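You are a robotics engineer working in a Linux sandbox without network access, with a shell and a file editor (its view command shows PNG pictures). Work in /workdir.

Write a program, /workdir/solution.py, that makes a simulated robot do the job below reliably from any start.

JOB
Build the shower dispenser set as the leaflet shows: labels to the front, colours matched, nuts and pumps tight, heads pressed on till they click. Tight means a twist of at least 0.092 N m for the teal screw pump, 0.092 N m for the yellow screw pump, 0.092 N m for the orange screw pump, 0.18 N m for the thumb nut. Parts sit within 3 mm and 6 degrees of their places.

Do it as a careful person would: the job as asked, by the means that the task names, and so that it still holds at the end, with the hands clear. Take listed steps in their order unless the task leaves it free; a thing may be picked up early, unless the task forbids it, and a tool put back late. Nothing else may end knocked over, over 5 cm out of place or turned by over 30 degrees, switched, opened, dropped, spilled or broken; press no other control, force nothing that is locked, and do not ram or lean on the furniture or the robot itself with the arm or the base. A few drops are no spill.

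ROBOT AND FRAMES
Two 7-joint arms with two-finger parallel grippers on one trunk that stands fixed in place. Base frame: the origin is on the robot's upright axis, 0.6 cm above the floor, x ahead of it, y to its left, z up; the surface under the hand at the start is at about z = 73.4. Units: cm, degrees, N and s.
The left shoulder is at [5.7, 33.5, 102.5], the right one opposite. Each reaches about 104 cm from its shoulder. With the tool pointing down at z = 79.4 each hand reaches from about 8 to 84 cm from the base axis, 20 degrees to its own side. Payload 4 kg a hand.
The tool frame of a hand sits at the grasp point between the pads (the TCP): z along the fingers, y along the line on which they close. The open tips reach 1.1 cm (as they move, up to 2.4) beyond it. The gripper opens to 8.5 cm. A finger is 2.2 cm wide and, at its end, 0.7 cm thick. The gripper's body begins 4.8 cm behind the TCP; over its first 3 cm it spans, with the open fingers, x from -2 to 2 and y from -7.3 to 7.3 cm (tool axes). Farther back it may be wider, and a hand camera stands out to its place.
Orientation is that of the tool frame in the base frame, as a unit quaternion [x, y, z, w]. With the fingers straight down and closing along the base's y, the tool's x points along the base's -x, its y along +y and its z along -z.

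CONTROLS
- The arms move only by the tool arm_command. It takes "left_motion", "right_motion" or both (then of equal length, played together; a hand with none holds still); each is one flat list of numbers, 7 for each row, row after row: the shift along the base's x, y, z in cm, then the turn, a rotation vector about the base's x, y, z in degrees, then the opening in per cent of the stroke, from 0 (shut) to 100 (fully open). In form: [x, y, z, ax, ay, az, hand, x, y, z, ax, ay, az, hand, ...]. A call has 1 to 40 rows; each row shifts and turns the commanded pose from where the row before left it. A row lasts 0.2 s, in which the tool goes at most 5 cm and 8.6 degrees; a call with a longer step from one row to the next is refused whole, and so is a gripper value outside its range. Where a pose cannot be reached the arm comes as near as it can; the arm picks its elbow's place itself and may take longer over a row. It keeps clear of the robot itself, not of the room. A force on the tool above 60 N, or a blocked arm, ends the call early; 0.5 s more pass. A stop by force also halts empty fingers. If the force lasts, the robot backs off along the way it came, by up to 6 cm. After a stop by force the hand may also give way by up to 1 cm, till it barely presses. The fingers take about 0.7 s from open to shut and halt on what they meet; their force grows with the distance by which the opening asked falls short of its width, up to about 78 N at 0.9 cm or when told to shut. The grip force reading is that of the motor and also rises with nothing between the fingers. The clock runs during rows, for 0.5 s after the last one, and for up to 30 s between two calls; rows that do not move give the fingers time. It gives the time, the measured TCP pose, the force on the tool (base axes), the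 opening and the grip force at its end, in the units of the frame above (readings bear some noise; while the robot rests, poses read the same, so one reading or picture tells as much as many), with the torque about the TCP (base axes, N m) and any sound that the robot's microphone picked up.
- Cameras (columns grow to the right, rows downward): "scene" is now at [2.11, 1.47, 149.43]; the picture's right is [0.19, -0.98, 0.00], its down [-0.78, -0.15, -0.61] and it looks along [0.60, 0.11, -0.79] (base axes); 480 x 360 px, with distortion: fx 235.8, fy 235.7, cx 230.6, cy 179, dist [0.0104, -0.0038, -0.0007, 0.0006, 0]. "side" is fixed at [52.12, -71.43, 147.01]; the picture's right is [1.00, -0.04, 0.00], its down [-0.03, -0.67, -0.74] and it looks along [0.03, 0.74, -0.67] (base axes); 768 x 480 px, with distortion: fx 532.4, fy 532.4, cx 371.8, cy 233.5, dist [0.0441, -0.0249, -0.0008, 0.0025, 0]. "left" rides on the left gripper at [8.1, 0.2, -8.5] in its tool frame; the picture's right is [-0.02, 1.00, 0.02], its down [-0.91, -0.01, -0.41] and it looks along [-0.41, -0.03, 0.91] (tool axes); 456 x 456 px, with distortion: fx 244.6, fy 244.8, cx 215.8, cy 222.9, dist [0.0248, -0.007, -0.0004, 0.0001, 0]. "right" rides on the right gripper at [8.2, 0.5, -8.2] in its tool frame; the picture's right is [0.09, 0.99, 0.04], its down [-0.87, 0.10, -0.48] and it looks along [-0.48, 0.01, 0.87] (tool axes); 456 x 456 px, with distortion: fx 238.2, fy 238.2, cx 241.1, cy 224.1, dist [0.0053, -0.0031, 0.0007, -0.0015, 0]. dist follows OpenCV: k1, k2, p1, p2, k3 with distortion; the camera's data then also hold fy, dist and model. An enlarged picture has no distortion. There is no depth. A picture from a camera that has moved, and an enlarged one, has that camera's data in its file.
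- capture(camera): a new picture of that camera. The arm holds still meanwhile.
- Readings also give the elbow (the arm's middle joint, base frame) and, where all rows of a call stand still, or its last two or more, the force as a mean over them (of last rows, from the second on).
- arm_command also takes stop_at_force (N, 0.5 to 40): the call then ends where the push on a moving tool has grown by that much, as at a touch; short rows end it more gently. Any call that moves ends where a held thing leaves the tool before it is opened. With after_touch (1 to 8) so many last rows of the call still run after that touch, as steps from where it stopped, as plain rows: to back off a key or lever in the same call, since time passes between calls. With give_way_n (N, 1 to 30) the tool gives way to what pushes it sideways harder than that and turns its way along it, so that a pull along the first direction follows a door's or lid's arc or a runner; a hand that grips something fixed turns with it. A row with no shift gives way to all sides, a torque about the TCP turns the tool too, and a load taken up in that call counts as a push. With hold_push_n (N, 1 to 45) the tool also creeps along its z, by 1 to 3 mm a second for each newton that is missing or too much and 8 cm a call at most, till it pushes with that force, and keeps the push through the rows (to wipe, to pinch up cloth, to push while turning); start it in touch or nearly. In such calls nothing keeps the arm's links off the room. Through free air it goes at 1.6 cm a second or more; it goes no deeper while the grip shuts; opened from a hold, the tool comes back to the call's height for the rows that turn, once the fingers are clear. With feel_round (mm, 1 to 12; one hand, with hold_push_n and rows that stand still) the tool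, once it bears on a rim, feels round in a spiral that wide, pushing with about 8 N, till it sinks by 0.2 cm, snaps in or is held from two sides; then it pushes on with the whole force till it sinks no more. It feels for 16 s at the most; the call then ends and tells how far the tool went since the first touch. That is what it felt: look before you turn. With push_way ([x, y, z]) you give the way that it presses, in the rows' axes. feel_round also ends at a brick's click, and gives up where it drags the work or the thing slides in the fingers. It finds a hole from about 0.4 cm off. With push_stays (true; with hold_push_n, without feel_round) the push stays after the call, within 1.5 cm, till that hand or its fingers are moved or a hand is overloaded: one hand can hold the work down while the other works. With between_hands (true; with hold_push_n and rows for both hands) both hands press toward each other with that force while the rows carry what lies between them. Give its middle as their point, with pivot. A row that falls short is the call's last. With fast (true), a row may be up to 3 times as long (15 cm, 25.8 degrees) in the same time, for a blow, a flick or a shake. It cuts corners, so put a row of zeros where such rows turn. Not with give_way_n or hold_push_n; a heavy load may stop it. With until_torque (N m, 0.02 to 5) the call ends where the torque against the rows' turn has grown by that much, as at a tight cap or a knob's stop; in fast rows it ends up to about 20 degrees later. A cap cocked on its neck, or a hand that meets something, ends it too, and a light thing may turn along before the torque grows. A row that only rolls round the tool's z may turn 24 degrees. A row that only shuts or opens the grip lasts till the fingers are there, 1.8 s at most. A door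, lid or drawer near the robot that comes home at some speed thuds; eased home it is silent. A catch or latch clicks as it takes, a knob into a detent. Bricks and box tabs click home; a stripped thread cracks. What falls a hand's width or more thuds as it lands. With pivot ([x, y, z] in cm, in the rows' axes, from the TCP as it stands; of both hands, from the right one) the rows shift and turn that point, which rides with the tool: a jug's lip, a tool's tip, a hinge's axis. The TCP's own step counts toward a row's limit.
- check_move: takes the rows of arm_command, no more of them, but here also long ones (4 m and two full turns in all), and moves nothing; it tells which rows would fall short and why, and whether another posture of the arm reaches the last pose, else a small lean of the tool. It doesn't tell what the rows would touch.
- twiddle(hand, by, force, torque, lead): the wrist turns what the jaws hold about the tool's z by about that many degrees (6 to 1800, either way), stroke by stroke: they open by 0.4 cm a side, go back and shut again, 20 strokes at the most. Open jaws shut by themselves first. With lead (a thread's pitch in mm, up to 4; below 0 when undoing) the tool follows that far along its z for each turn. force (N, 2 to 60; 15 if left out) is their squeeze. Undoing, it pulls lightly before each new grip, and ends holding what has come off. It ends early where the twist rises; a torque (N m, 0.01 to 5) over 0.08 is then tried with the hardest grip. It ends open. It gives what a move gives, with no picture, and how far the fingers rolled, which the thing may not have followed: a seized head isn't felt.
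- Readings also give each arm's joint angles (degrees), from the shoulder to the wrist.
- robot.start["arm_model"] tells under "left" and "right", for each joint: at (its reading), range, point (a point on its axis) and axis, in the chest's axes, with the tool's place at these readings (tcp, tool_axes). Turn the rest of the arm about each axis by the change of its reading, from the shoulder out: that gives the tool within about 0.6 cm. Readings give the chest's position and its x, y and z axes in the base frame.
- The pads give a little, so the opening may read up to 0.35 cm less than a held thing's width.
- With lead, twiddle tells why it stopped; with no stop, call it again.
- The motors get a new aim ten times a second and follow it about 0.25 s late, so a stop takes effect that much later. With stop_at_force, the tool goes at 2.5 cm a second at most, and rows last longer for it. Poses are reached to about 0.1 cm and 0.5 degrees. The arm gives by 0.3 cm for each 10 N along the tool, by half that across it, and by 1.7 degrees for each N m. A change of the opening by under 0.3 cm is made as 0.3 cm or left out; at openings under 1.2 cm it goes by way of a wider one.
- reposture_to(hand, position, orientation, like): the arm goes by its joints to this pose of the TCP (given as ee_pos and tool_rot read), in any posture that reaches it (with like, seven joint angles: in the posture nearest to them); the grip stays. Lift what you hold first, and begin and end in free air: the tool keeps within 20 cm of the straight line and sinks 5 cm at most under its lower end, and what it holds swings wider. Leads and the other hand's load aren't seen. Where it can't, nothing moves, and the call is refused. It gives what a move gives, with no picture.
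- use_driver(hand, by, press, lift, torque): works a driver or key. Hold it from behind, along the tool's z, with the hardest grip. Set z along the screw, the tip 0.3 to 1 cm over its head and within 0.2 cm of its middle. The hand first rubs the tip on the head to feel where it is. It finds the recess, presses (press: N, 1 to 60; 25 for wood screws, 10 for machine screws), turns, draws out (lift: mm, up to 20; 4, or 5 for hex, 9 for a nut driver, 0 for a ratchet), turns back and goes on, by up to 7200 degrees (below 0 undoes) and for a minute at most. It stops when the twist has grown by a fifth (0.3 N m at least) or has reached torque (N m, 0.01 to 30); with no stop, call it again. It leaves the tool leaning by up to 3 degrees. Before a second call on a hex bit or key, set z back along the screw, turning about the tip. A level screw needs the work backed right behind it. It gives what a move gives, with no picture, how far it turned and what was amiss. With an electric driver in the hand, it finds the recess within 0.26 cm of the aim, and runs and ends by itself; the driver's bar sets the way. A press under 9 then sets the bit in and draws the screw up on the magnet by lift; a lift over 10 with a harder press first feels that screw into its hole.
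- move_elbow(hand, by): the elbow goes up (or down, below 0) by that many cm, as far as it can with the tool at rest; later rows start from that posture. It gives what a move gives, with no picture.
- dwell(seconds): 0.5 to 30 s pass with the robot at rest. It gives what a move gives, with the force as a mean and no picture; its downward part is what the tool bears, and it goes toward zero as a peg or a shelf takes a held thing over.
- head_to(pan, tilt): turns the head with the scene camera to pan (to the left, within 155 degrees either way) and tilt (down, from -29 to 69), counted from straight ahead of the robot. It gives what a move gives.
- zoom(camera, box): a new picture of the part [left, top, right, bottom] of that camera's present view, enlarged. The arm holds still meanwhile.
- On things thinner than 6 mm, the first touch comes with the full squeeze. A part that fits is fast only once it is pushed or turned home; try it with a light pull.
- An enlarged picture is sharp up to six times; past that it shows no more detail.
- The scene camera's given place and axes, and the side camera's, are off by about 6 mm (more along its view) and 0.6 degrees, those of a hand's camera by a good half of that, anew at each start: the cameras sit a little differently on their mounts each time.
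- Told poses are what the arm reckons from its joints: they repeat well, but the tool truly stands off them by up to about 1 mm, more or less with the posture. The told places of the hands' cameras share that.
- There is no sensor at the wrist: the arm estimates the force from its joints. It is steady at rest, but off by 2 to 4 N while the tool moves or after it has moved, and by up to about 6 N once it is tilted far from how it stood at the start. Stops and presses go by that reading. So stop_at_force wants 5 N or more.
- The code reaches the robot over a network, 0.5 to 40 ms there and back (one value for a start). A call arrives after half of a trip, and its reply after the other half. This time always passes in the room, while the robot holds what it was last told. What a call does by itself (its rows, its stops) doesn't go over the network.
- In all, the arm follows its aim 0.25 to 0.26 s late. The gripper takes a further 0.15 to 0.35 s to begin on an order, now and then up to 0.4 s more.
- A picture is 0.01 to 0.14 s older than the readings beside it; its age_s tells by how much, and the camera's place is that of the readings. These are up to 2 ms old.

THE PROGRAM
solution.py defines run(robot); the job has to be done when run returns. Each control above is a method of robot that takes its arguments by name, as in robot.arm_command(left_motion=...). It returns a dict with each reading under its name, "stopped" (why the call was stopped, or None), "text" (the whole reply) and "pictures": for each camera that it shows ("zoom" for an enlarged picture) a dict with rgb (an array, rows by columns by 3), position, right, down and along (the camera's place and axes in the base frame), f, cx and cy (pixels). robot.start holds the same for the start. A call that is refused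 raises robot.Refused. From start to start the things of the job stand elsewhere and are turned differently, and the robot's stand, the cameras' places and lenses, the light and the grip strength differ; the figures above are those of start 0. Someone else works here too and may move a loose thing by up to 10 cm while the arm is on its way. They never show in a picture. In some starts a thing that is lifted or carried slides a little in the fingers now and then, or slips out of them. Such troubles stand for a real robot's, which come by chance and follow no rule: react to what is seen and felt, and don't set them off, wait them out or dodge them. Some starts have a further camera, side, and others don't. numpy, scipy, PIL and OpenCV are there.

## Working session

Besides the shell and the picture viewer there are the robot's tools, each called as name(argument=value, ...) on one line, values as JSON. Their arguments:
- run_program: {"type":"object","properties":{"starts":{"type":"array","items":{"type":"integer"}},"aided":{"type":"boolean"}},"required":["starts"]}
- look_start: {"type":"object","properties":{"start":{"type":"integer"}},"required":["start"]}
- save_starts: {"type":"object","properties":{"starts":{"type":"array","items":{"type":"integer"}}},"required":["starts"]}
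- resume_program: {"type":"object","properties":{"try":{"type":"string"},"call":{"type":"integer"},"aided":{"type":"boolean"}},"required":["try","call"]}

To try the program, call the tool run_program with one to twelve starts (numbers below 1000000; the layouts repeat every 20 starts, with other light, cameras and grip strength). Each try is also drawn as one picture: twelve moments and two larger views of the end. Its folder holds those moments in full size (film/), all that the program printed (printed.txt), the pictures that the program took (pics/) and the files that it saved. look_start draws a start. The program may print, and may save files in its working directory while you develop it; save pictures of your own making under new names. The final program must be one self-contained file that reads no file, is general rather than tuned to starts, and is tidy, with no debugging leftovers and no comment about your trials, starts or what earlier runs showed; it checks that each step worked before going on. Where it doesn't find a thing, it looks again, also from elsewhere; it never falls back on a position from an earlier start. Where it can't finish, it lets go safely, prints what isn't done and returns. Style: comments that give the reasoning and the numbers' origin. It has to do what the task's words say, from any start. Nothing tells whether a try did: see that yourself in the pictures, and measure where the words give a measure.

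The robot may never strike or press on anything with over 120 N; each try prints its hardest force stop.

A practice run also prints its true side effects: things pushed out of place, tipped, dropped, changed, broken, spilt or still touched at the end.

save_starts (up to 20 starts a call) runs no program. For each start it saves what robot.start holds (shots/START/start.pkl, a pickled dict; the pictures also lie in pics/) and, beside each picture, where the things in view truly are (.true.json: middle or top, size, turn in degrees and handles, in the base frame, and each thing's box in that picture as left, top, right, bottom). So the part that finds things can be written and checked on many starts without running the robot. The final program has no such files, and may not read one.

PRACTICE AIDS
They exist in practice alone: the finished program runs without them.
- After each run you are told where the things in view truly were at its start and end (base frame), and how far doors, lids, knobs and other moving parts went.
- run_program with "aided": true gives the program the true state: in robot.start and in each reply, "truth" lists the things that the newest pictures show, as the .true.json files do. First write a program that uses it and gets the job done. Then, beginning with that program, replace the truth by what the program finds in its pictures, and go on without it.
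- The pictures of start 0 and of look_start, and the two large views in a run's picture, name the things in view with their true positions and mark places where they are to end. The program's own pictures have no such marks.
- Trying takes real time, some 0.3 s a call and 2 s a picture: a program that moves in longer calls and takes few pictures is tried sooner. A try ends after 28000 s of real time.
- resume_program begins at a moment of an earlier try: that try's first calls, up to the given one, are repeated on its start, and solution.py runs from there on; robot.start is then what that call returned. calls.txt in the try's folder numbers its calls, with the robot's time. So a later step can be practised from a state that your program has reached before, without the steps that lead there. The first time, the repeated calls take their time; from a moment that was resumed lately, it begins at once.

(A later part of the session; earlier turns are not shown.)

```bash
cd /workdir && ls && wc -l src/*.py dev/*.py && cat mk && cat src/a_core.py src/b_arm.py
```

```text
dev
env.py
mk
mont.py
pics
runs
shots
solution.py
src
start0
t2.py
t3.py
t4.py
t5.py
t6.py
t7.py
t8.py
t9.py
tt.py
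  109 src/a_core.py
  250 src/b_arm.py
  278 src/c_edges.py
  198 src/d_shapes.py
  218 src/f_plan.py
  272 src/g_job.py
   21 dev/aid.py
   50 dev/ba.py
   27 dev/base0.py
   19 dev/cap1.py
   49 dev/cap2.py
    8 dev/common.py
   90 dev/dims.py
   57 dev/log.py
   16 dev/x1.py
   15 dev/x2.py
 1677 total
#!/bin/sh
cd /workdir; if [ -z "$1" ]; then cat src/*.py > solution.py; else cat src/*.py dev/common.py dev/aid.py dev/log.py dev/$1.py > solution.py; fi; python -c "import solution"
import copy
import dataclasses
import functools
import itertools

import cv2
import numpy as np
from scipy.spatial.transform import Rotation

UP = np.array([0.0, 0.0, 1.0])
FINGERS_DOWN = np.diag([-1.0, 1.0, -1.0])


class Setback(Exception):
    """A step did not work out; it may be tried again."""


# ---------------------------------------------------------------- geometry

def wrap(angle, period=360.0):
    return (angle + period / 2) % period - period / 2


def norm(v):
    return np.linalg.norm(v, axis=-1)


def unit(v):
    return v / np.maximum(norm(v), 1e-9)[..., None]


def bearing(v):
    return float(np.degrees(np.arctan2(v[1], v[0])))


def heading(angle):
    return np.array([np.cos(np.radians(angle)), np.sin(np.radians(angle)), 0.0])


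def turn(vector):
    """Matrix of a rotation vector in degrees."""
    return cv2.Rodrigues(np.radians(np.asarray(vector, float)))[0]


def turn_of(matrix):
    return Rotation.from_matrix(matrix).as_rotvec(degrees=True)


def lean_of(axis):
    """The level rotation vector that takes the upright into this direction."""
    about = np.cross(UP, axis)
    return unit(about) * np.degrees(np.arctan2(norm(about), axis[2]))


class Pose:
    """A place and a rotation. a @ b chains two of them; a(points) maps points."""

    def __init__(self, p=(0, 0, 0), R=None):
        self.p = np.array(p, float)
        self.R = np.eye(3) if R is None else np.array(R, float)

    def __matmul__(self, other):
        return Pose(self(other.p), self.R @ other.R)

    def __call__(self, points):
        return np.asarray(points, float) @ self.R.T + self.p

    def inv(self):
        return Pose(-self.R.T @ self.p, self.R.T)

    def moved(self, shift):
        return Pose(self.p + shift, self.R)

    def raised(self, by):
        return self.moved(by * UP)

    def at_height(self, z):
        return self.raised(z - self.p[2])

    def turned(self, vector, about=None):
        about = self.p if about is None else about
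        return Pose(about + turn(vector) @ (self.p - about), turn(vector) @ self.R)

    @property
    def yaw(self):
        return bearing(self.R[:, 0])

    @property
    def tilt(self):
        return float(np.degrees(np.arccos(np.clip(self.R[2, 2], -1, 1))))


def step_between(a, b):
    """The shift and the turn that lead from one pose to another."""
    return np.r_[b.p - a.p, turn_of(b.R @ a.R.T)]


def upright(p, yaw=0.0):
    return Pose(p, turn(yaw * UP))


def tool_pose(p, yaw, lean=(0, 0, 0)):
    """Fingers down, the camera trailing behind the heading `yaw`, then leant over."""
    return Pose(p, turn(lean) @ turn(yaw * UP) @ FINGERS_DOWN)


def yaw_and_lean(pose):
    lean = lean_of(-pose.R[:, 2])
    return bearing(-(turn(-lean) @ pose.R)[:, 0]), lean


# ---------------------------------------------------------------- arms

STROKE = 8.5
ROW_CM, ROW_DEG, ROLL_DEG = 4.8, 8.3, 22.0      # just under the limits of a row


def tip_reach(width):
    """How far the finger tips stand beyond the TCP at this opening.

    Each finger rides on a 5.75 cm link; this gives the stated 1.1 cm open and 2.4 cm shut.
    """
    return np.sqrt(5.75 ** 2 - (width / 2 - 0.57) ** 2) - 3.3


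class Link:
    """Passes calls to the robot and keeps its newest readings."""

    def __init__(self, robot):
        self.robot = robot
        self.now = dict(robot.start)

    def call(self, name, **arguments):
        try:
            reply = getattr(self.robot, name)(**arguments)
        except self.robot.Refused as refusal:
            raise Setback(f"{name} was refused: {refusal}") from None
        self.now.update(reply)
        return reply


class Arm:
    """One arm with its gripper and camera."""

    def __init__(self, link, side):
        self.link, self.side = link, side
        self.sign = 1 if side == "left" else -1
        model = link.now["arm_model"][side]
        joints = np.array(model["point"])
        self.shoulder = joints[1] + link.now["chest position"]
        self.upper, self.lower = norm(joints[3] - joints[1]), norm(joints[5] - joints[3])
        self.hand_length = norm(np.array(model["tcp"]) - joints[5])
        self.opening = STROKE
        self.lens = link.now["pictures"][side]
        self.told_mount = self.pose.inv() @ told_pose(self.lens)
        self.correction = Pose()
        self.rest = tool_pose([20, 68 * self.sign, 104], 120 * self.sign)      # out of the head camera's view
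        self.load = None        # the body in the fingers, in the tool frame

    def reading(self, name):
        return np.array(self.link.now[f"{self.side}_{name}"], float)

    @property
    def pose(self):
        return Pose(self.reading("ee_pos"), Rotation.from_quat(self.reading("tool_rot")).as_matrix())

    @property
    def width(self):
        return float(self.reading("grip_width"))

    @property
    def mount(self):
        return self.told_mount @ self.correction

    def wrist(self, pose):
        """The wrist joint as seen from the shoulder."""
        return pose.p - self.hand_length * pose.R[:, 2] - self.shoulder

    def slack(self, pose):
        """Centimetres by which the pose lies inside the arm's reach."""
        wrist = self.wrist(pose)
        # A nearly straight elbow tracks badly, and so does a wrist close over the shoulder.
        return min(self.upper + self.lower - 1.0 - norm(wrist), norm(wrist[:2]) - 16.0, norm(wrist) - 26.0)

    def drawn_in(self, pose):
        """The nearest pose at this height that is in reach."""
        inward = -heading(bearing(self.wrist(pose))) * np.sign(norm(self.wrist(pose)[:2]) - 40)
        return next((pose.moved(by * inward) for by in range(40) if self.slack(pose.moved(by * inward)) > 0), pose)

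    def forearm(self, pose):
        """The forearm's direction in the tool frame, with the elbow on top."""
        wrist = self.wrist(pose)
        along = unit(wrist)
        cosine = np.clip((norm(wrist) ** 2 + self.lower ** 2 - self.upper ** 2) / (2 * norm(wrist) * self.lower), -1, 1)
        return (cosine * along - np.sqrt(1 - cosine ** 2) * unit(UP - along[2] * along)) @ pose.R

    def roll(self, pose):
        """Where the last joint would stand in its range (0 to 360).

        Its two stops meet where the camera points back along the forearm.
        """
        return bearing(-self.forearm(pose)) % 360

    @property
    def roll_now(self):
        return 180 - self.sign * self.reading("joint angles")[6]

    def can_reach(self, pose, margin=25.0):
        if self.slack(pose) < 0:
            return False
        bend = np.degrees(np.arccos(np.clip(self.forearm(pose)[2], -1, 1)))
        return 12 < bend < 112 and margin < self.roll(pose) < 360 - margin

    def legs(self, poses, step=ROW_CM):
        """Straight legs through the poses, cut into rows; each turns the way that the wrist's stops allow."""
        here, roll = self.pose, self.roll_now
        for there in poses:
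            (yaw, lean), (end_yaw, end_lean) = yaw_and_lean(here), yaw_and_lean(there)
            swing = wrap(bearing(self.wrist(there)) - bearing(self.wrist(here)))
            spin = wrap(end_yaw - yaw)
            if abs(spin - swing) > 12:
                spin += 360 * round((self.roll(there) - (roll + spin - swing)) / 360)
            roll += spin - swing
            count = int(max(norm(there.p - here.p) / step, (abs(spin) + norm(end_lean - lean)) / ROW_DEG)) + 1
            yield [tool_pose(here.p + t * (there.p - here.p), yaw + t * spin, lean + t * (end_lean - lean))
                   for t in np.linspace(0, 1, count + 1)]
            here = there

    def rows_through(self, poses, step=ROW_CM):
        rows = []
        for leg in self.legs(poses, step):
            # The arm follows a quarter second late: a still row keeps it from cutting the corner.
            rows += [np.zeros(6)] + [step_between(a, b) for a, b in zip(leg, leg[1:])]
        return rows[1:]

    def send(self, rows, **options):
        """Play rows of shift and turn; returns the last reply."""
        percent = float(np.clip(100 * self.opening / STROKE, 0, 100))
        for first in range(0, len(rows), 40):
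            flat = [float(x) for row in rows[first:first + 40] for x in (*row, percent)]
            reply = self.link.call("arm_command", **{f"{self.side}_motion": flat}, **options)
            if reply["stopped"]:
                break
        return reply

    def move(self, *poses, step=ROW_CM):
        """Go through the poses in free air."""
        for way in (poses, poses[-1:]):
            reply = self.send(self.rows_through(way, step))
            if reply["stopped"]:
                raise Setback(f"the {self.side} arm was stopped: {reply['stopped']}")
            miss = step_between(self.pose, poses[-1])
            if norm(miss[:3]) < 0.5 and norm(miss[3:]) < 2:
                return
            if norm(miss[:3]) > 4:
                break
        raise Setback(f"the {self.side} arm fell short of its aim")

    def feel_to(self, pose, step=0.3, force=7.0):
        """Go slowly to the pose, but stop at a touch. Returns whether the way was free."""
        step = max(step, norm(pose.p - self.pose.p) / 39)
        return not self.send(self.rows_through([pose], step), stop_at_force=force)["stopped"]

    def settle(self, pose, within=0.04, tries=4):
        """Nudge the tool onto the pose: the joints stick, and a move ends about 0.1 cm off."""
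        for _ in range(tries):
            miss = step_between(self.pose, pose)
            if norm(miss[:2]) < within and abs(miss[2]) < 2 * within and norm(miss[3:]) < 10 * within:
                return
            self.send([miss * 0.8])

    def swivel(self, axis, angle, rise=0.0, **options):
        """Turn about the upright line through a point, rising meanwhile. Returns the angle turned."""
        start = self.pose
        yaw, lean = yaw_and_lean(start)
        count = int(abs(angle) / (ROLL_DEG if norm(lean) < 1 else ROW_DEG)) + 1
        path = [start.turned(t * angle * UP, axis).raised(t * rise) for t in np.linspace(0, 1, count + 1)]
        self.send([step_between(a, b) for a, b in zip(path, path[1:])], **options)
        return angle / 2 + wrap(yaw_and_lean(self.pose)[0] - yaw - angle / 2)

    def grip(self, width):
        self.opening = float(np.clip(width, 0, STROKE))
        return self.send([np.zeros(6)])

    def photo(self, points=None):
        """A picture of the hand camera, enlarged so that these points fill it."""
        picture = take_picture(self.link, self.side, self.lens, self.pose @ self.mount, points)
        told = told_pose(picture)
        return View(picture, told @ self.correction, told @ self.told_mount.inv(), self.width)


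# ---------------------------------------------------------------- pictures

def told_pose(picture):
    axes = np.array([picture["right"], picture["down"], picture["along"]]).T
    return Pose(picture["position"], Rotation.from_matrix(axes).as_matrix())


def take_picture(link, camera, lens, pose, points):
    """Enlarged pictures have no distortion, so the whole view is also taken as one."""
    size = np.array(lens["rgb"].shape[1::-1], float) - 1
    low, high = np.zeros(2), size
    if points is not None:
        seen = pose.inv()(points)
        pixels = seen[:, :2] / np.maximum(seen[:, 2:], 1.0) * lens["f"] + [lens["cx"], lens["cy"]]
        low, high = np.clip(pixels.min(0), 0, size), np.clip(pixels.max(0), 0, size)
    half = size / 2 * np.clip(((high - low) / size).max(), 1 / 6, 0.98)     # sharp up to six times
    middle = np.clip((low + high) / 2, half, size - half)
    box = [float(x) for x in (*(middle - half), *(middle + half))]
    return link.call("zoom", camera=camera, box=box)["pictures"]["zoom"]


class View:
    """A picture with its camera and, for a hand camera, the tool's pose and opening."""

    def __init__(self, picture, pose, tool=None, width=None):
        self.rgb, self.f = picture["rgb"], picture["f"]
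        self.centre = np.array([picture["cx"], picture["cy"]])
        self.pose, self.tool, self.width = pose, tool, width
        self.screens = []       # bodies that may hide what is looked for

    def edges(self):
        return Edges(self.rgb)

    def from_tool(self):
        """The same picture with the tool frame as its world."""
        view = copy.copy(self)
        view.pose, view.tool = self.tool.inv() @ self.pose, Pose()
        view.screens = [body.at(self.tool.inv() @ body.pose) for body in self.screens]
        return view

    def project(self, points):
        seen = (points - self.pose.p) @ self.pose.R
        return seen[..., :2] / np.maximum(seen[..., 2:], 0.5) * self.f + self.centre

    def on_level(self, pixels, z):
        """Where the rays through these pixels meet the height z."""
        flat = (np.asarray(pixels, float) - self.centre) / self.f
        rays = np.concatenate([flat, np.ones_like(flat[..., :1])], -1) @ self.pose.R.T
        return self.pose.p + rays * ((z - self.pose.p[2]) / np.minimum(rays[..., 2:], -0.05))

    def shows(self, pixels, border=3):
        return ((pixels > border) & (pixels < np.array(self.rgb.shape[1::-1]) - 1 - border)).all(-1)


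def mosaic(views):
    """Join enlarged pictures taken from one place into one."""
    f = min(view.f for view in views)
    corners = np.vstack([(np.array([[0, 0], view.rgb.shape[1::-1]]) - view.centre) * f / view.f for view in views])
    centre, size = -corners.min(0), tuple(np.ptp(corners, axis=0).astype(int))
    total = 0
    for view in views:
        rows, columns = (np.minimum(np.arange(n), np.arange(n)[::-1]) + 0.01 for n in view.rgb.shape[:2])
        weighted = np.dstack([view.rgb, np.ones(view.rgb.shape[:2])]) * np.outer(rows, columns)[..., None]
        warp = np.column_stack([np.eye(2) * f / view.f, centre - view.centre * f / view.f])
        total = total + cv2.warpAffine(weighted, warp, size)
    rgb = np.round(total[..., :3] / np.maximum(total[..., 3:], 1e-9)).astype(np.uint8)
    return View({"rgb": rgb, "f": f, "cx": centre[0], "cy": centre[1]}, views[0].pose)
```

```bash
cd /workdir && cat src/c_edges.py
```

```text
# ---------------------------------------------------------------- edge models

class Shape:
    """A thing in its own frame: points on its edges, and solids that hide what lies behind them."""

    def __init__(self, core=None):
        self.core = core                        # points that show the thing's own colour
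        self.samples = np.zeros((0, 11))        # place, direction, outward way, rounding, weight
        self.boxes, self.drums = [], []

    def _add(self, places, ways, weight, rounding=0.0, outward=(0, 0, 0)):
        count = len(places)
        for side in {rounding, -rounding}:
            columns = [places, np.broadcast_to(ways, (count, 3)), np.broadcast_to(outward, (count, 3)),
                       np.full((count, 1), side), np.full((count, 1), weight)]
            self.samples = np.vstack([self.samples, np.hstack(columns)])

    def line(self, a, b, count, weight=1.0, rounding=0.0, outward=(0, 0, 0)):
        """A straight edge. With a rounding, a to b is the axis of a rod whose outline is meant."""
        a, b = np.array(a, float), np.array(b, float)
        places = a + np.outer((np.arange(count) + 0.7) / (count + 0.4), b - a)
        self._add(places, unit(b - a), weight, rounding, unit(np.array(outward, float)))

    def frame(self, half_x, half_y, z, counts, at=(0, 0), weight=1.0, rounding=0.0, facing=1):
        """Four level edges; rounded ones belong to the top (facing 1) or the foot (-1) of a block."""
        half_x, half_y, z = half_x - rounding, half_y - rounding, z - facing * rounding
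        x, y = at
        for s in (-1, 1):
            self.line((x - half_x, y + s * half_y, z), (x + half_x, y + s * half_y, z), counts[0],
                      weight, rounding, (0, s, facing))
            self.line((x + s * half_x, y - half_y, z), (x + s * half_x, y + half_y, z), counts[1],
                      weight, rounding, (s, 0, facing))

    def ring(self, radius, z, count, at=(0, 0), weight=1.0):
        angles = 2 * np.pi * np.arange(count) / count
        spokes = np.stack([np.cos(angles), np.sin(angles), 0 * angles], 1)
        self._add(spokes * radius + [*at, z], np.cross(UP, spokes), weight)

    def box(self, half_x, half_y, foot, top, at=(0, 0)):
        self.boxes.append(np.array([[at[0] - half_x, at[1] - half_y, foot], [at[0] + half_x, at[1] + half_y, top]]))

    def drum(self, radius, foot, top, count, at=(0, 0), weight=1.0):
        """An upright cylinder: a solid, and its two flanks as edges."""
        self.drums.append((np.array(at, float), radius, foot, top))
        self.line((*at, foot), (*at, top), count, weight, radius)

    def hides(self, points, eye, swell=-0.03):
        """Which points have one of the solids, grown by `swell`, between them and the eye."""
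        ray = eye - points
        ray[np.abs(ray) < 1e-9] = 1e-9
        hidden = np.zeros(len(points), bool)
        for low, high in self.boxes:
            a, b = (low - swell - points) / ray, (high + swell - points) / ray
            hidden |= np.maximum(np.minimum(a, b).max(1), 0) < np.minimum(np.maximum(a, b).min(1), 1)
        for at, radius, foot, top in self.drums:
            off, flat = points[:, :2] - at, (ray[:, :2] ** 2).sum(1)
            nearest = -(off * ray[:, :2]).sum(1) / flat
            half = np.sqrt(np.maximum(nearest ** 2 - ((off ** 2).sum(1) - (radius + swell) ** 2) / flat, 0))
            a, b = (foot - swell - points[:, 2]) / ray[:, 2], (top + swell - points[:, 2]) / ray[:, 2]
            enter = np.maximum(np.maximum(nearest - half, np.minimum(a, b)), 0)
            hidden |= enter < np.minimum(np.minimum(nearest + half, np.maximum(a, b)), 1)
        return hidden

    def distance(self, points):
        """From each point to the nearest solid, below 0 inside one."""
        beyond = [np.maximum(low - points, points - high) for low, high in self.boxes]
        beyond += [np.stack([norm(points[:, :2] - at) - radius, foot - points[:, 2], points[:, 2] - top], 1)
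                   for at, radius, foot, top in self.drums]
        beyond = np.array(beyond)
        return (norm(np.maximum(beyond, 0)) + np.minimum(beyond.max(2), 0)).min(0)

    def corners(self):
        """The corners of the box round all solids."""
        ends = np.vstack(self.boxes + [[[*(at - radius), foot], [*(at + radius), top]] for at, radius, foot, top in self.drums])
        return np.array(list(itertools.product(*zip(ends.min(0), ends.max(0)))))

    def outline(self, eye):
        """Places, directions and weights of the edges as seen from the eye; hidden ones weigh nothing."""
        places, ways, outward = self.samples[:, 0:3], self.samples[:, 3:6], self.samples[:, 6:9]
        rounding, weights = self.samples[:, 9:10], self.samples[:, 10]
        offset = rounding * unit(np.cross(ways, eye - places))
        outermost = (offset * outward).sum(1) >= 0.7 * norm(offset) * norm(outward)
        places = places + offset
        return places, ways, weights * (outermost & ~self.hides(places, eye))


class Body:
    """A shape at a pose and a size."""

    def __init__(self, shape, pose, size=1.0):
        self.shape, self.pose, self.size = shape, pose, size

    def __call__(self, points):
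        return self.pose(np.asarray(points, float) * self.size)

    def local(self, points):
        return self.pose.inv()(points) / self.size

    def at(self, pose):
        return Body(self.shape, pose, self.size)

    @property
    def corners(self):
        return self(self.shape.corners)

    def distance(self, points):
        return self.shape.distance(self.local(points)) * self.size

    def hides(self, points, eye, swell):
        return self.shape.hides(self.local(points), self.local(eye), swell)

    def trace(self, view, others=()):
        """The edges in a view: places, pixels, normals in the picture and weights (0 where hidden)."""
        places, ways, weights = self.shape.outline(self.local(view.pose.p))
        places = self(places)
        pixels = view.project(places)
        along = unit(view.project(places + 0.01 * ways @ self.pose.R.T) - pixels)
        for other in others:
            weights = weights * ~other.hides(places, view.pose.p, 0.05)
        return places, pixels, along[:, ::-1] * [1, -1], weights * view.shows(pixels)


def sample(image, pixels):
    """Values of an image at an array of pixel places, 0 outside it."""
    flat = np.asarray(pixels, np.float32).reshape(-1, 2)
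    count = len(flat)
    rows = np.resize(flat, (count // 1024 + 1, 1024, 2))        # remap wants a map of modest sides
    values = cv2.remap(image, rows, None, cv2.INTER_LINEAR)
    return values.reshape(-1, *image.shape[2:])[:count].reshape(pixels.shape[:-1] + image.shape[2:])


class Edges:
    """Colour gradients of a picture, with the level below which they are only grain."""

    def __init__(self, rgb):
        smooth = cv2.GaussianBlur(rgb.astype(np.float32), (0, 0), 0.8)
        self.dx = cv2.Sobel(smooth, cv2.CV_32F, 1, 0, scale=1 / 8)
        self.dy = cv2.Sobel(smooth, cv2.CV_32F, 0, 1, scale=1 / 8)
        self.grain = 1.0 + 1.5 * float(np.median(norm(self.dx[::4, ::4])))
        self.fields = {}

    def nearest(self, pixels, normals, reach):
        """Along each normal: the way to the likeliest edge within reach, and its clearness (0 to 1)."""
        steps = np.arange(-np.ceil(reach) - 1, np.ceil(reach) + 2)
        along = normals[:, ::-1] * [1, -1]
        spots = (pixels[:, None, None] + steps[:, None, None] * normals[:, None, None]
                 + np.array([-2.0, 0, 2.0])[:, None] * along[:, None, None])
        dx, dy = sample(self.dx, spots).mean(2), sample(self.dy, spots).mean(2)
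        across = norm(dx * normals[:, None, :1] + dy * normals[:, None, 1:])
        askew = norm(dx * along[:, None, :1] + dy * along[:, None, 1:])[:, 1:-1]
        before, peak, after = across[:, :-2], across[:, 1:-1], across[:, 2:]
        clear = peak ** 2 / (peak ** 2 + (1.5 * self.grain) ** 2) * ((peak >= before) & (peak > after))
        # A sharpened picture rings beside strong edges, so much weaker neighbours count for less.
        clear *= (askew < 0.5 * peak) * np.minimum(1, 3 * peak / (peak.max(1, keepdims=True) + 1e-6))
        best = np.argmax(clear * np.exp(-(steps[1:-1] / reach) ** 2), 1)
        rows = np.arange(len(best))
        a, b, c = before[rows, best], peak[rows, best], after[rows, best]
        return steps[best + 1] + np.clip((c - a) / np.maximum(2 * (2 * b - a - c), 1e-6), -1, 1), clear[rows, best]

    def field(self, blur):
        """Thin edges as vectors at twice their angle, spread by `blur` pixels and at most 1 long."""
        if 0 not in self.fields:
            xx, yy, xy = (self.dx ** 2).sum(2), (self.dy ** 2).sum(2), (self.dx * self.dy).sum(2)
            doubled = np.dstack([xx - yy, 2 * xy])
            power = norm(doubled)
            angle = np.arctan2(doubled[..., 1], doubled[..., 0]) / 2
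            here = np.dstack(np.meshgrid(*map(np.arange, power.shape[::-1])))
            normal = np.dstack([np.cos(angle), np.sin(angle)])
            ridge = (power >= sample(power, here + normal)) & (power > sample(power, here - normal))
            self.fields[0] = (doubled * (ridge / (power + (2 * self.grain) ** 2))[..., None]).astype(np.float32)
        blur = round(max(blur, 1.0), 1)
        if blur not in self.fields:
            spread = cv2.GaussianBlur(self.fields[0], (0, 0), blur) * np.float32(blur * 2.5)
            self.fields[blur] = spread / np.maximum(norm(spread), 1)[..., None]
        return self.fields[blur]


# ---------------------------------------------------------------- fitting a body to pictures
#
# A "doubt" lists how far off a first guess may be: shifts along x, y, z (cm), turns about
# x, y, z (degrees) and the size (a fraction). A zero keeps that figure as it is.

def changed(body, change, pivot):
    return Body(body.shape, body.pose.turned(change[3:6], pivot).moved(change[:3]), body.size * (1 + change[6]))


def pixels_per_cm(view, places):
    return view.f / max(float(np.median((places - view.pose.p) @ view.pose.R[:, 2])), 1.0)


def match(body, view, changes, pivot, blur, paint=None, most=160):
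    """How well the body, changed in each of these ways, lies on edges (and on its own colour)."""
    places, _, normals, weights = body.trace(view, view.screens)
    chosen = np.flatnonzero(weights)
    if len(chosen) < 8:
        return np.zeros(len(changes))
    chosen = chosen[np.linspace(0, len(chosen) - 1, min(most, len(chosen))).astype(int)]
    turns = Rotation.from_rotvec(changes[:, 3:6], degrees=True).as_matrix().transpose(0, 2, 1)

    def spots(points):
        grown = (points - body.pose.p) * (1 + changes[:, 6, None, None]) + body.pose.p
        return view.project((grown - pivot) @ turns + pivot + changes[:, None, :3])

    x, y = normals[chosen].T
    field = sample(view.edges.field(blur * pixels_per_cm(view, places[chosen])), spots(places[chosen]))
    agreement = np.maximum(field[..., 0] * (x * x - y * y) + field[..., 1] * 2 * x * y, 0)
    score = agreement @ weights[chosen] / weights[chosen].sum()
    if paint:
        score = (score + sample(view.paint(paint), spots(body(body.shape.core))).mean(1)) / 2
    return score


def search(body, views, doubt, pivot, paint, count=1200):
    """The best few poses within the doubt: random tries, narrowed round the best as the blur shrinks."""
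    radius = np.percentile(norm(body(body.shape.samples[:, :3]) - pivot), 80)
    lever = np.array([1, 1, 1, *[np.radians(radius)] * 3, radius])      # cm that a unit of each change moves an edge
    finest = 1.2 / max(pixels_per_cm(view, body.pose.p[None]) for view in views)
    blur = max((doubt * lever).max() / 7, finest)
    random = np.random.default_rng(0)
    changes = np.vstack([np.zeros(7), random.uniform(-1, 1, (2 * count, 7)) * doubt])
    for _ in range(2 + int(np.log(blur / finest) / np.log(1.6) + 0.99)):
        scores = sum(match(body, view, changes, pivot, max(blur, finest), paint) for view in views)
        best = []
        for change in changes[np.argsort(-scores)[:300]]:
            if len(best) < 12 and all(norm((change - other) * lever) > blur for other in best):
                best.append(change)
        steps = random.normal(size=(count, 7)) * np.minimum(doubt / 2, blur / lever) * random.uniform(0.3, 1.3, (count, 1))
        changes = np.clip(np.vstack([best, np.resize(best, (count, 7)) + steps]), -1.3 * doubt, 1.3 * doubt)
        blur = max(blur / 1.6, 0.7 * finest)
    distinct = [change for change in best if norm((change - best[0]) * lever) > 2.5 * finest]
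    return best[:1] + distinct[:2]


def polish(body, views, doubt, pivot, change):
    """Robust least squares on the nearest edges. Returns the body and the share of its edges found."""
    free = doubt > 0
    for reach in (4, 3, 2, 2):
        now = changed(body, change, pivot)
        rows, misses, trust, total = [], [], [], 0.0
        for view in views:
            places, pixels, normals, weights = now.trace(view, view.screens)
            places, pixels, normals, weights = (a[weights > 0] for a in (places, pixels, normals, weights))
            if len(places) < 8:
                continue
            miss, clear = view.edges.nearest(pixels, normals, reach)
            slant = -((pixels - view.centre) * normals).sum(1, keepdims=True)
            depth = (places - view.pose.p) @ view.pose.R[:, 2:]
            pull = np.hstack([view.f * normals, slant]) @ view.pose.R.T / depth
            # One unit of misfit: a pixel, or the 0.02 cm to which models and arm poses are good.
            unit_miss = max(1.0, 0.02 * pixels_per_cm(view, places))
            rows.append(np.hstack([pull, np.radians(np.cross(places - pivot - change[:3], pull)),
                                   (pull * (places - now.pose.p)).sum(1, keepdims=True)])[:, free] / unit_miss)
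            misses.append(miss / unit_miss)
            trust.append(weights * clear)
            total += weights.sum()
        if not rows:
            return body, 0.0
        rows, misses, trust = np.vstack(rows), np.concatenate(misses), np.concatenate(trust)
        prior = 1 / doubt[free] ** 2
        step = np.zeros(free.sum())
        for _ in range(6):
            weights = trust / (1 + ((misses - rows @ step) / (0.6 * reach)) ** 2) ** 2
            step = np.linalg.solve(rows.T @ (rows * weights[:, None]) + np.diag(prior),
                                   rows.T @ (weights * misses) - prior * change[free])
        change = change.copy()
        change[free] += step
    return changed(body, change, pivot), float(weights.sum() / total)


def align(body, views, doubt, pivot=None, paint=None):
    """Fit a body to the views. Returns it with the share of its edges that were found."""
    doubt = np.array(doubt, float)
    pivot = body.pose.p if pivot is None else np.asarray(pivot, float)
    return max((polish(body, views, doubt, pivot, change) for change in search(body, views, doubt, pivot, paint)),
               key=lambda fitted: fitted[1])
```

```bash
cd /workdir && cat src/d_shapes.py
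```

```text
# ---------------------------------------------------------------- the things

def pads_shape(width):
    """The edges of both finger pads that the hand's own camera sees, in the tool frame."""
    shape, tip = Shape(), tip_reach(width)
    heel, bend = tip - 3.75, tip - 0.5
    for side in (-1, 1):
        face, seam, back = (side * (width / 2 + depth) for depth in (0, 0.16, 0.665))
        for x, y in ((1.095, seam), (1.095, back), (-1.11, face)):
            shape.line((x, y, heel), (x, y, bend), 20)
        shape.line((-0.6, face, tip), (0.6, face, tip), 10)
        shape.line((0.595, face, bend), (0.595, back, bend), 10, 1, 0.5, (1, 0, 1))
        shape.line((1.095, seam, heel), (1.095, back, heel), 10)
        shape.line((-1.11, face, heel), (-1.11, seam, heel), 3)
    return shape

@functools.cache
def hand_balls(width):
    """Balls (rows of centre and radius) that cover the fingers, their links, the wrist and the camera."""
    tip, half = tip_reach(width), width / 2
    rods = [((0, 0, -11), (0, 0, -14), 4.2), ((0, 0, -17), (0, 0, -31), 5.0),
            ((8.3, 0, -10), (7, 0, -13), 3.0), ((6, -2.5, -18), (6, 2.5, -18), 3.0)]
    for side in (-1, 1):
        rods.append(((0, side * (half + 0.55), tip - 1.4), (0, side * (half + 0.85), tip - 3.6), 0.62))
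        for x in (-0.75, 0, 0.75):
            rods.append(((x, side * (half + 0.33), tip - 0.4), (x, side * (half + 0.33), tip - 3.6), 0.35))
        for x in (-0.8, 0.8):
            knuckle = (x, side * (half + 2.3), tip - 5.2)
            rods += [((x, side * (half + 1), tip - 4.8), knuckle, 0.9), (knuckle, (x, side * 5.8, -8), 0.9)]
    return np.array([[*centre, radius] for a, b, radius in rods
                     for centre in np.linspace(a, b, int(norm(np.subtract(a, b)) / radius / 1.3) + 2)])


def hand_shape(width):
    """What the gripper hides from a camera, in the tool frame."""
    shape, tip = Shape(), tip_reach(width)
    shape.box(2.0, 7.3, -8.0, tip - 5.5)
    shape.box(3.7, 4.2, -31.0, -7.5)
    for side in (-1, 1):
        shape.box(1.1, 0.34, tip - 3.8, tip, (0, side * (width / 2 + 0.33)))
        shape.box(0.8, 0.75, tip - 3.8, tip - 0.5, (0, side * (width / 2 + 0.75)))
        shape.box(1.9, 1.7, tip - 6.0, tip - 3.8, (0, side * (width / 2 + 1.7)))
    return shape


# The parts' measures (cm) were taken from close pictures of a set whose stand is 25.14 cm long.
# Sets differ by one common factor, which is fitted on the stand. Each frame has its origin in
# the middle of the part's foot, and the front toward -y.
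PLATE = 0.98                # top of the stand's plate: floor of the pockets and of the dish's frame
DISH_Y, ROW_Y = -2.906, 2.81
PITCH, POST_X = 6.19, 11.026
DISH_FLOOR = 0.38
BAR_SEAT, BAR_THICK, STUD_TOP = 9.96, 0.5, 11.5
NECK_TOP = 10.81
RACK_TOP = 9.87
STEM_TOP, TUBE = 3.29, 8.5
PUMP_SEAT, HEAD_SEAT = 10.53, 12.92


def walls(shape, half_x, half_y, thick, top, at=(0, 0)):
    """Four walls round a hollow with these inner half sides."""
    for side in (-1, 1):
        shape.box(half_x + thick, thick / 2, 0, top, (at[0], at[1] + side * (half_y + thick / 2)))
        shape.box(thick / 2, half_y + thick, 0, top, (at[0] + side * (half_x + thick / 2), at[1]))


def lattice(xs, ys, zs):
    return np.array(list(itertools.product(xs, ys, zs)), float)


def stand_shape():
    shape = Shape(lattice(np.linspace(-11.5, 11.5, 9), (-5, -2.5, 1.5, 5), [PLATE]))
    shape.frame(12.57, 5.894, PLATE, (40, 24), rounding=0.19)
    shape.frame(12.57, 5.894, 0, (20, 12), rounding=0.19, facing=-1, weight=0.5)
    shape.box(12.47, 5.8, 0.05, PLATE - 0.04)
    shape.frame(8.8, 2.205, 1.17, (20, 8), (0, DISH_Y), 0.4)
    shape.frame(9.08, 2.485, 1.35, (20, 8), (0, DISH_Y), 0.4)
    walls(shape, 8.8, 2.205, 0.28, 1.17, (0, DISH_Y))
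    for x in (-PITCH, 0, PITCH):
        shape.frame(2.576, 2.576, 3.49, (8, 8), (x, ROW_Y), 0.6)
        shape.frame(2.278, 2.278, 3.336, (8, 8), (x, ROW_Y), 0.4)
        walls(shape, 2.278, 2.278, 0.298, 3.336, (x, ROW_Y))
    for x in (-POST_X, POST_X):
        shape.drum(0.573, PLATE, BAR_SEAT, 20, (x, ROW_Y))
        shape.ring(0.573, BAR_SEAT, 16, (x, ROW_Y))
        shape.drum(0.293, BAR_SEAT, STUD_TOP - 0.1, 6, (x, ROW_Y))
        shape.ring(0.19, STUD_TOP, 8, (x, ROW_Y))
    return shape


def dish_shape():
    shape = Shape(lattice(np.linspace(-8, 8, 9), (-1.4, 0, 1.4), [0.9]))
    shape.frame(8.703, 2.131, 1.37, (40, 16))
    shape.frame(8.41, 1.835, 1.27, (40, 16), weight=0.7)
    shape.frame(8.675, 2.1, 0.03, (30, 12), weight=0.5)
    shape.frame(8.41, 1.835, DISH_FLOOR, (30, 12), weight=0.4)
    walls(shape, 8.41, 1.835, 0.28, 1.27)
    shape.box(8.41, 1.835, 0, DISH_FLOOR)
    return shape


def grid_shape():
    shape = Shape(lattice(np.linspace(-7.8, 7.8, 9), (-1.248, 0, 1.248), [1.3]))
    for y in (-1.248, 0, 1.248):
        shape.frame(8.29, 0.47, 1.33, (30, 6), (0, y))
        shape.frame(8.29, 0.47, 0.42, (20, 4), (0, y), 0.4)
        shape.box(8.29, 0.47, 0.42, 1.33, (0, y))
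    for x in (-6.73, 6.73):
        shape.frame(0.56, 1.77, 0.02, (4, 8), (x, 0), 0.5)
        shape.box(0.56, 1.77, 0, 0.42, (x, 0))
    return shape


def bar_shape():
    shape = Shape(lattice((-11.8, -9.5, -8.3, -3.1, 3.1, 8.3, 9.5, 11.8), (-1.3, 0, 1.3), [BAR_THICK]))
    shape.frame(12.266, 1.92, BAR_THICK, (50, 14))
    shape.frame(12.266, 1.92, 0, (40, 10), weight=0.5)
    shape.box(12.266, 1.92, 0, BAR_THICK)
    for x in (-PITCH, 0, PITCH):
        shape.ring(1.252, BAR_THICK, 30, (x, 0))
    for x in (-POST_X, POST_X):
        shape.ring(0.358, BAR_THICK, 16, (x, 0))
    return shape


def flask_shape():
    shape = Shape(lattice((-1.6, 1.6), (-1.6, 1.6), (1, 3, 5, 7, 8.5)))
    half, rounding, shoulder = 2.2, 0.66, 8.98
    flat = half - rounding
    shape.frame(half, half, shoulder, (12, 12), rounding=rounding)
    shape.frame(half, half, 0, (8, 8), rounding=rounding, facing=-1, weight=0.4)
    for x, y in itertools.product((-flat, flat), repeat=2):
        shape.line((x, y, rounding), (x, y, shoulder - rounding), 20, 1, rounding, (x, y, 0))
    shape.box(half, flat, rounding, shoulder - rounding)
    shape.box(flat, half, rounding, shoulder - rounding)
    shape.box(flat, flat, 0, shoulder)
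    shape.drum(1.165, shoulder, NECK_TOP, 8)
    shape.ring(1.128, NECK_TOP, 24)
    shape.ring(0.912, NECK_TOP, 24)
    for z in (2.93, 7.78):
        shape.line((-1.55, -2.21, z), (1.55, -2.21, z), 6, 0.6)
    for x in (-1.55, 1.55):
        shape.line((x, -2.21, 2.93), (x, -2.21, 7.78), 8, 0.6)
    return shape


def nut_shape():
    shape = Shape(lattice((-0.55, 0.55), (-0.55, 0.55), (0.3, 1.1)))
    shape.drum(1.18, 0, 1.16, 6)
    for z, weight in ((1.16, 1.0), (0, 0.5)):
        shape.ring(1.2, z, 48, weight=weight)
        shape.ring(0.396, z, 24, weight=weight)
    return shape


def pump_shape():
    shape = Shape(lattice((-0.8, 0.8), (-0.8, 0.8), (0.4, 1.3)))
    shape.drum(1.43, 0, 1.54, 8)
    shape.drum(1.252, 1.54, 1.74, 0)
    shape.ring(1.43, 0, 48, weight=0.6)
    shape.ring(1.43, 1.54, 48)
    shape.ring(1.252, 1.74, 48, weight=0.4)
    shape.drum(0.39, 1.74, STEM_TOP - 0.1, 10)
    shape.ring(0.39, 1.74, 16)
    shape.ring(0.39, STEM_TOP - 0.1, 16, weight=0.6)
    shape.drum(0.22, -TUBE, 0, 12, weight=0.4)
    return shape


def head_shape():
    shape = Shape(np.vstack([lattice((-0.55, 0.55), (-0.55, 0.55), (0.4, 1.6)), lattice([0], (-1.7, -2.3, -2.9), [1.4])]))
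    shape.drum(1.053, 0, 1.70, 8)
    shape.drum(0.917, 1.70, 1.83, 0)
    shape.ring(1.053, 0, 40, weight=0.5)
    shape.ring(1.053, 1.70, 40)
    shape.ring(0.917, 1.83, 40, weight=0.4)
    for x, z in itertools.product((-1, 1), repeat=2):
        shape.line((0.238 * x, -1.2, 1.37 + 0.153 * z), (0.238 * x, -3.15, 1.37 + 0.153 * z), 14, 1, 0.12, (x, 0, z))
    for z in (-1, 1):
        shape.line((-0.238, -3.15, 1.37 + 0.153 * z), (0.238, -3.15, 1.37 + 0.153 * z), 5, 1, 0.12, (0, -1, z))
    shape.box(0.33, 1.11, 1.125, 1.615, (0, -2.11))
    return shape


def rack_shape():
    shape = Shape(lattice((-8.5, -3.1, 3.1, 8.5), (-1.5, 0, 1.5), [RACK_TOP]))
    for half_y, foot, top in ((3.33, 0, 0.97), (2.1, 9.16, RACK_TOP)):
        shape.frame(9.19, half_y, top, (30, 10))
        shape.frame(9.19, half_y, foot, (20, 6), weight=0.5)
        shape.box(9.19, half_y, foot, top)
    for x in (-1, 1):
        shape.box(0.49, 2.1, 0, RACK_TOP, (8.7 * x, 0))
        for y in (-2.1, 2.1):
            shape.line((9.19 * x, y, 1), (9.19 * x, y, 9.2), 12)
            shape.line((8.21 * x, y, 1), (8.21 * x, y, 9.2), 12)
    return shape
```

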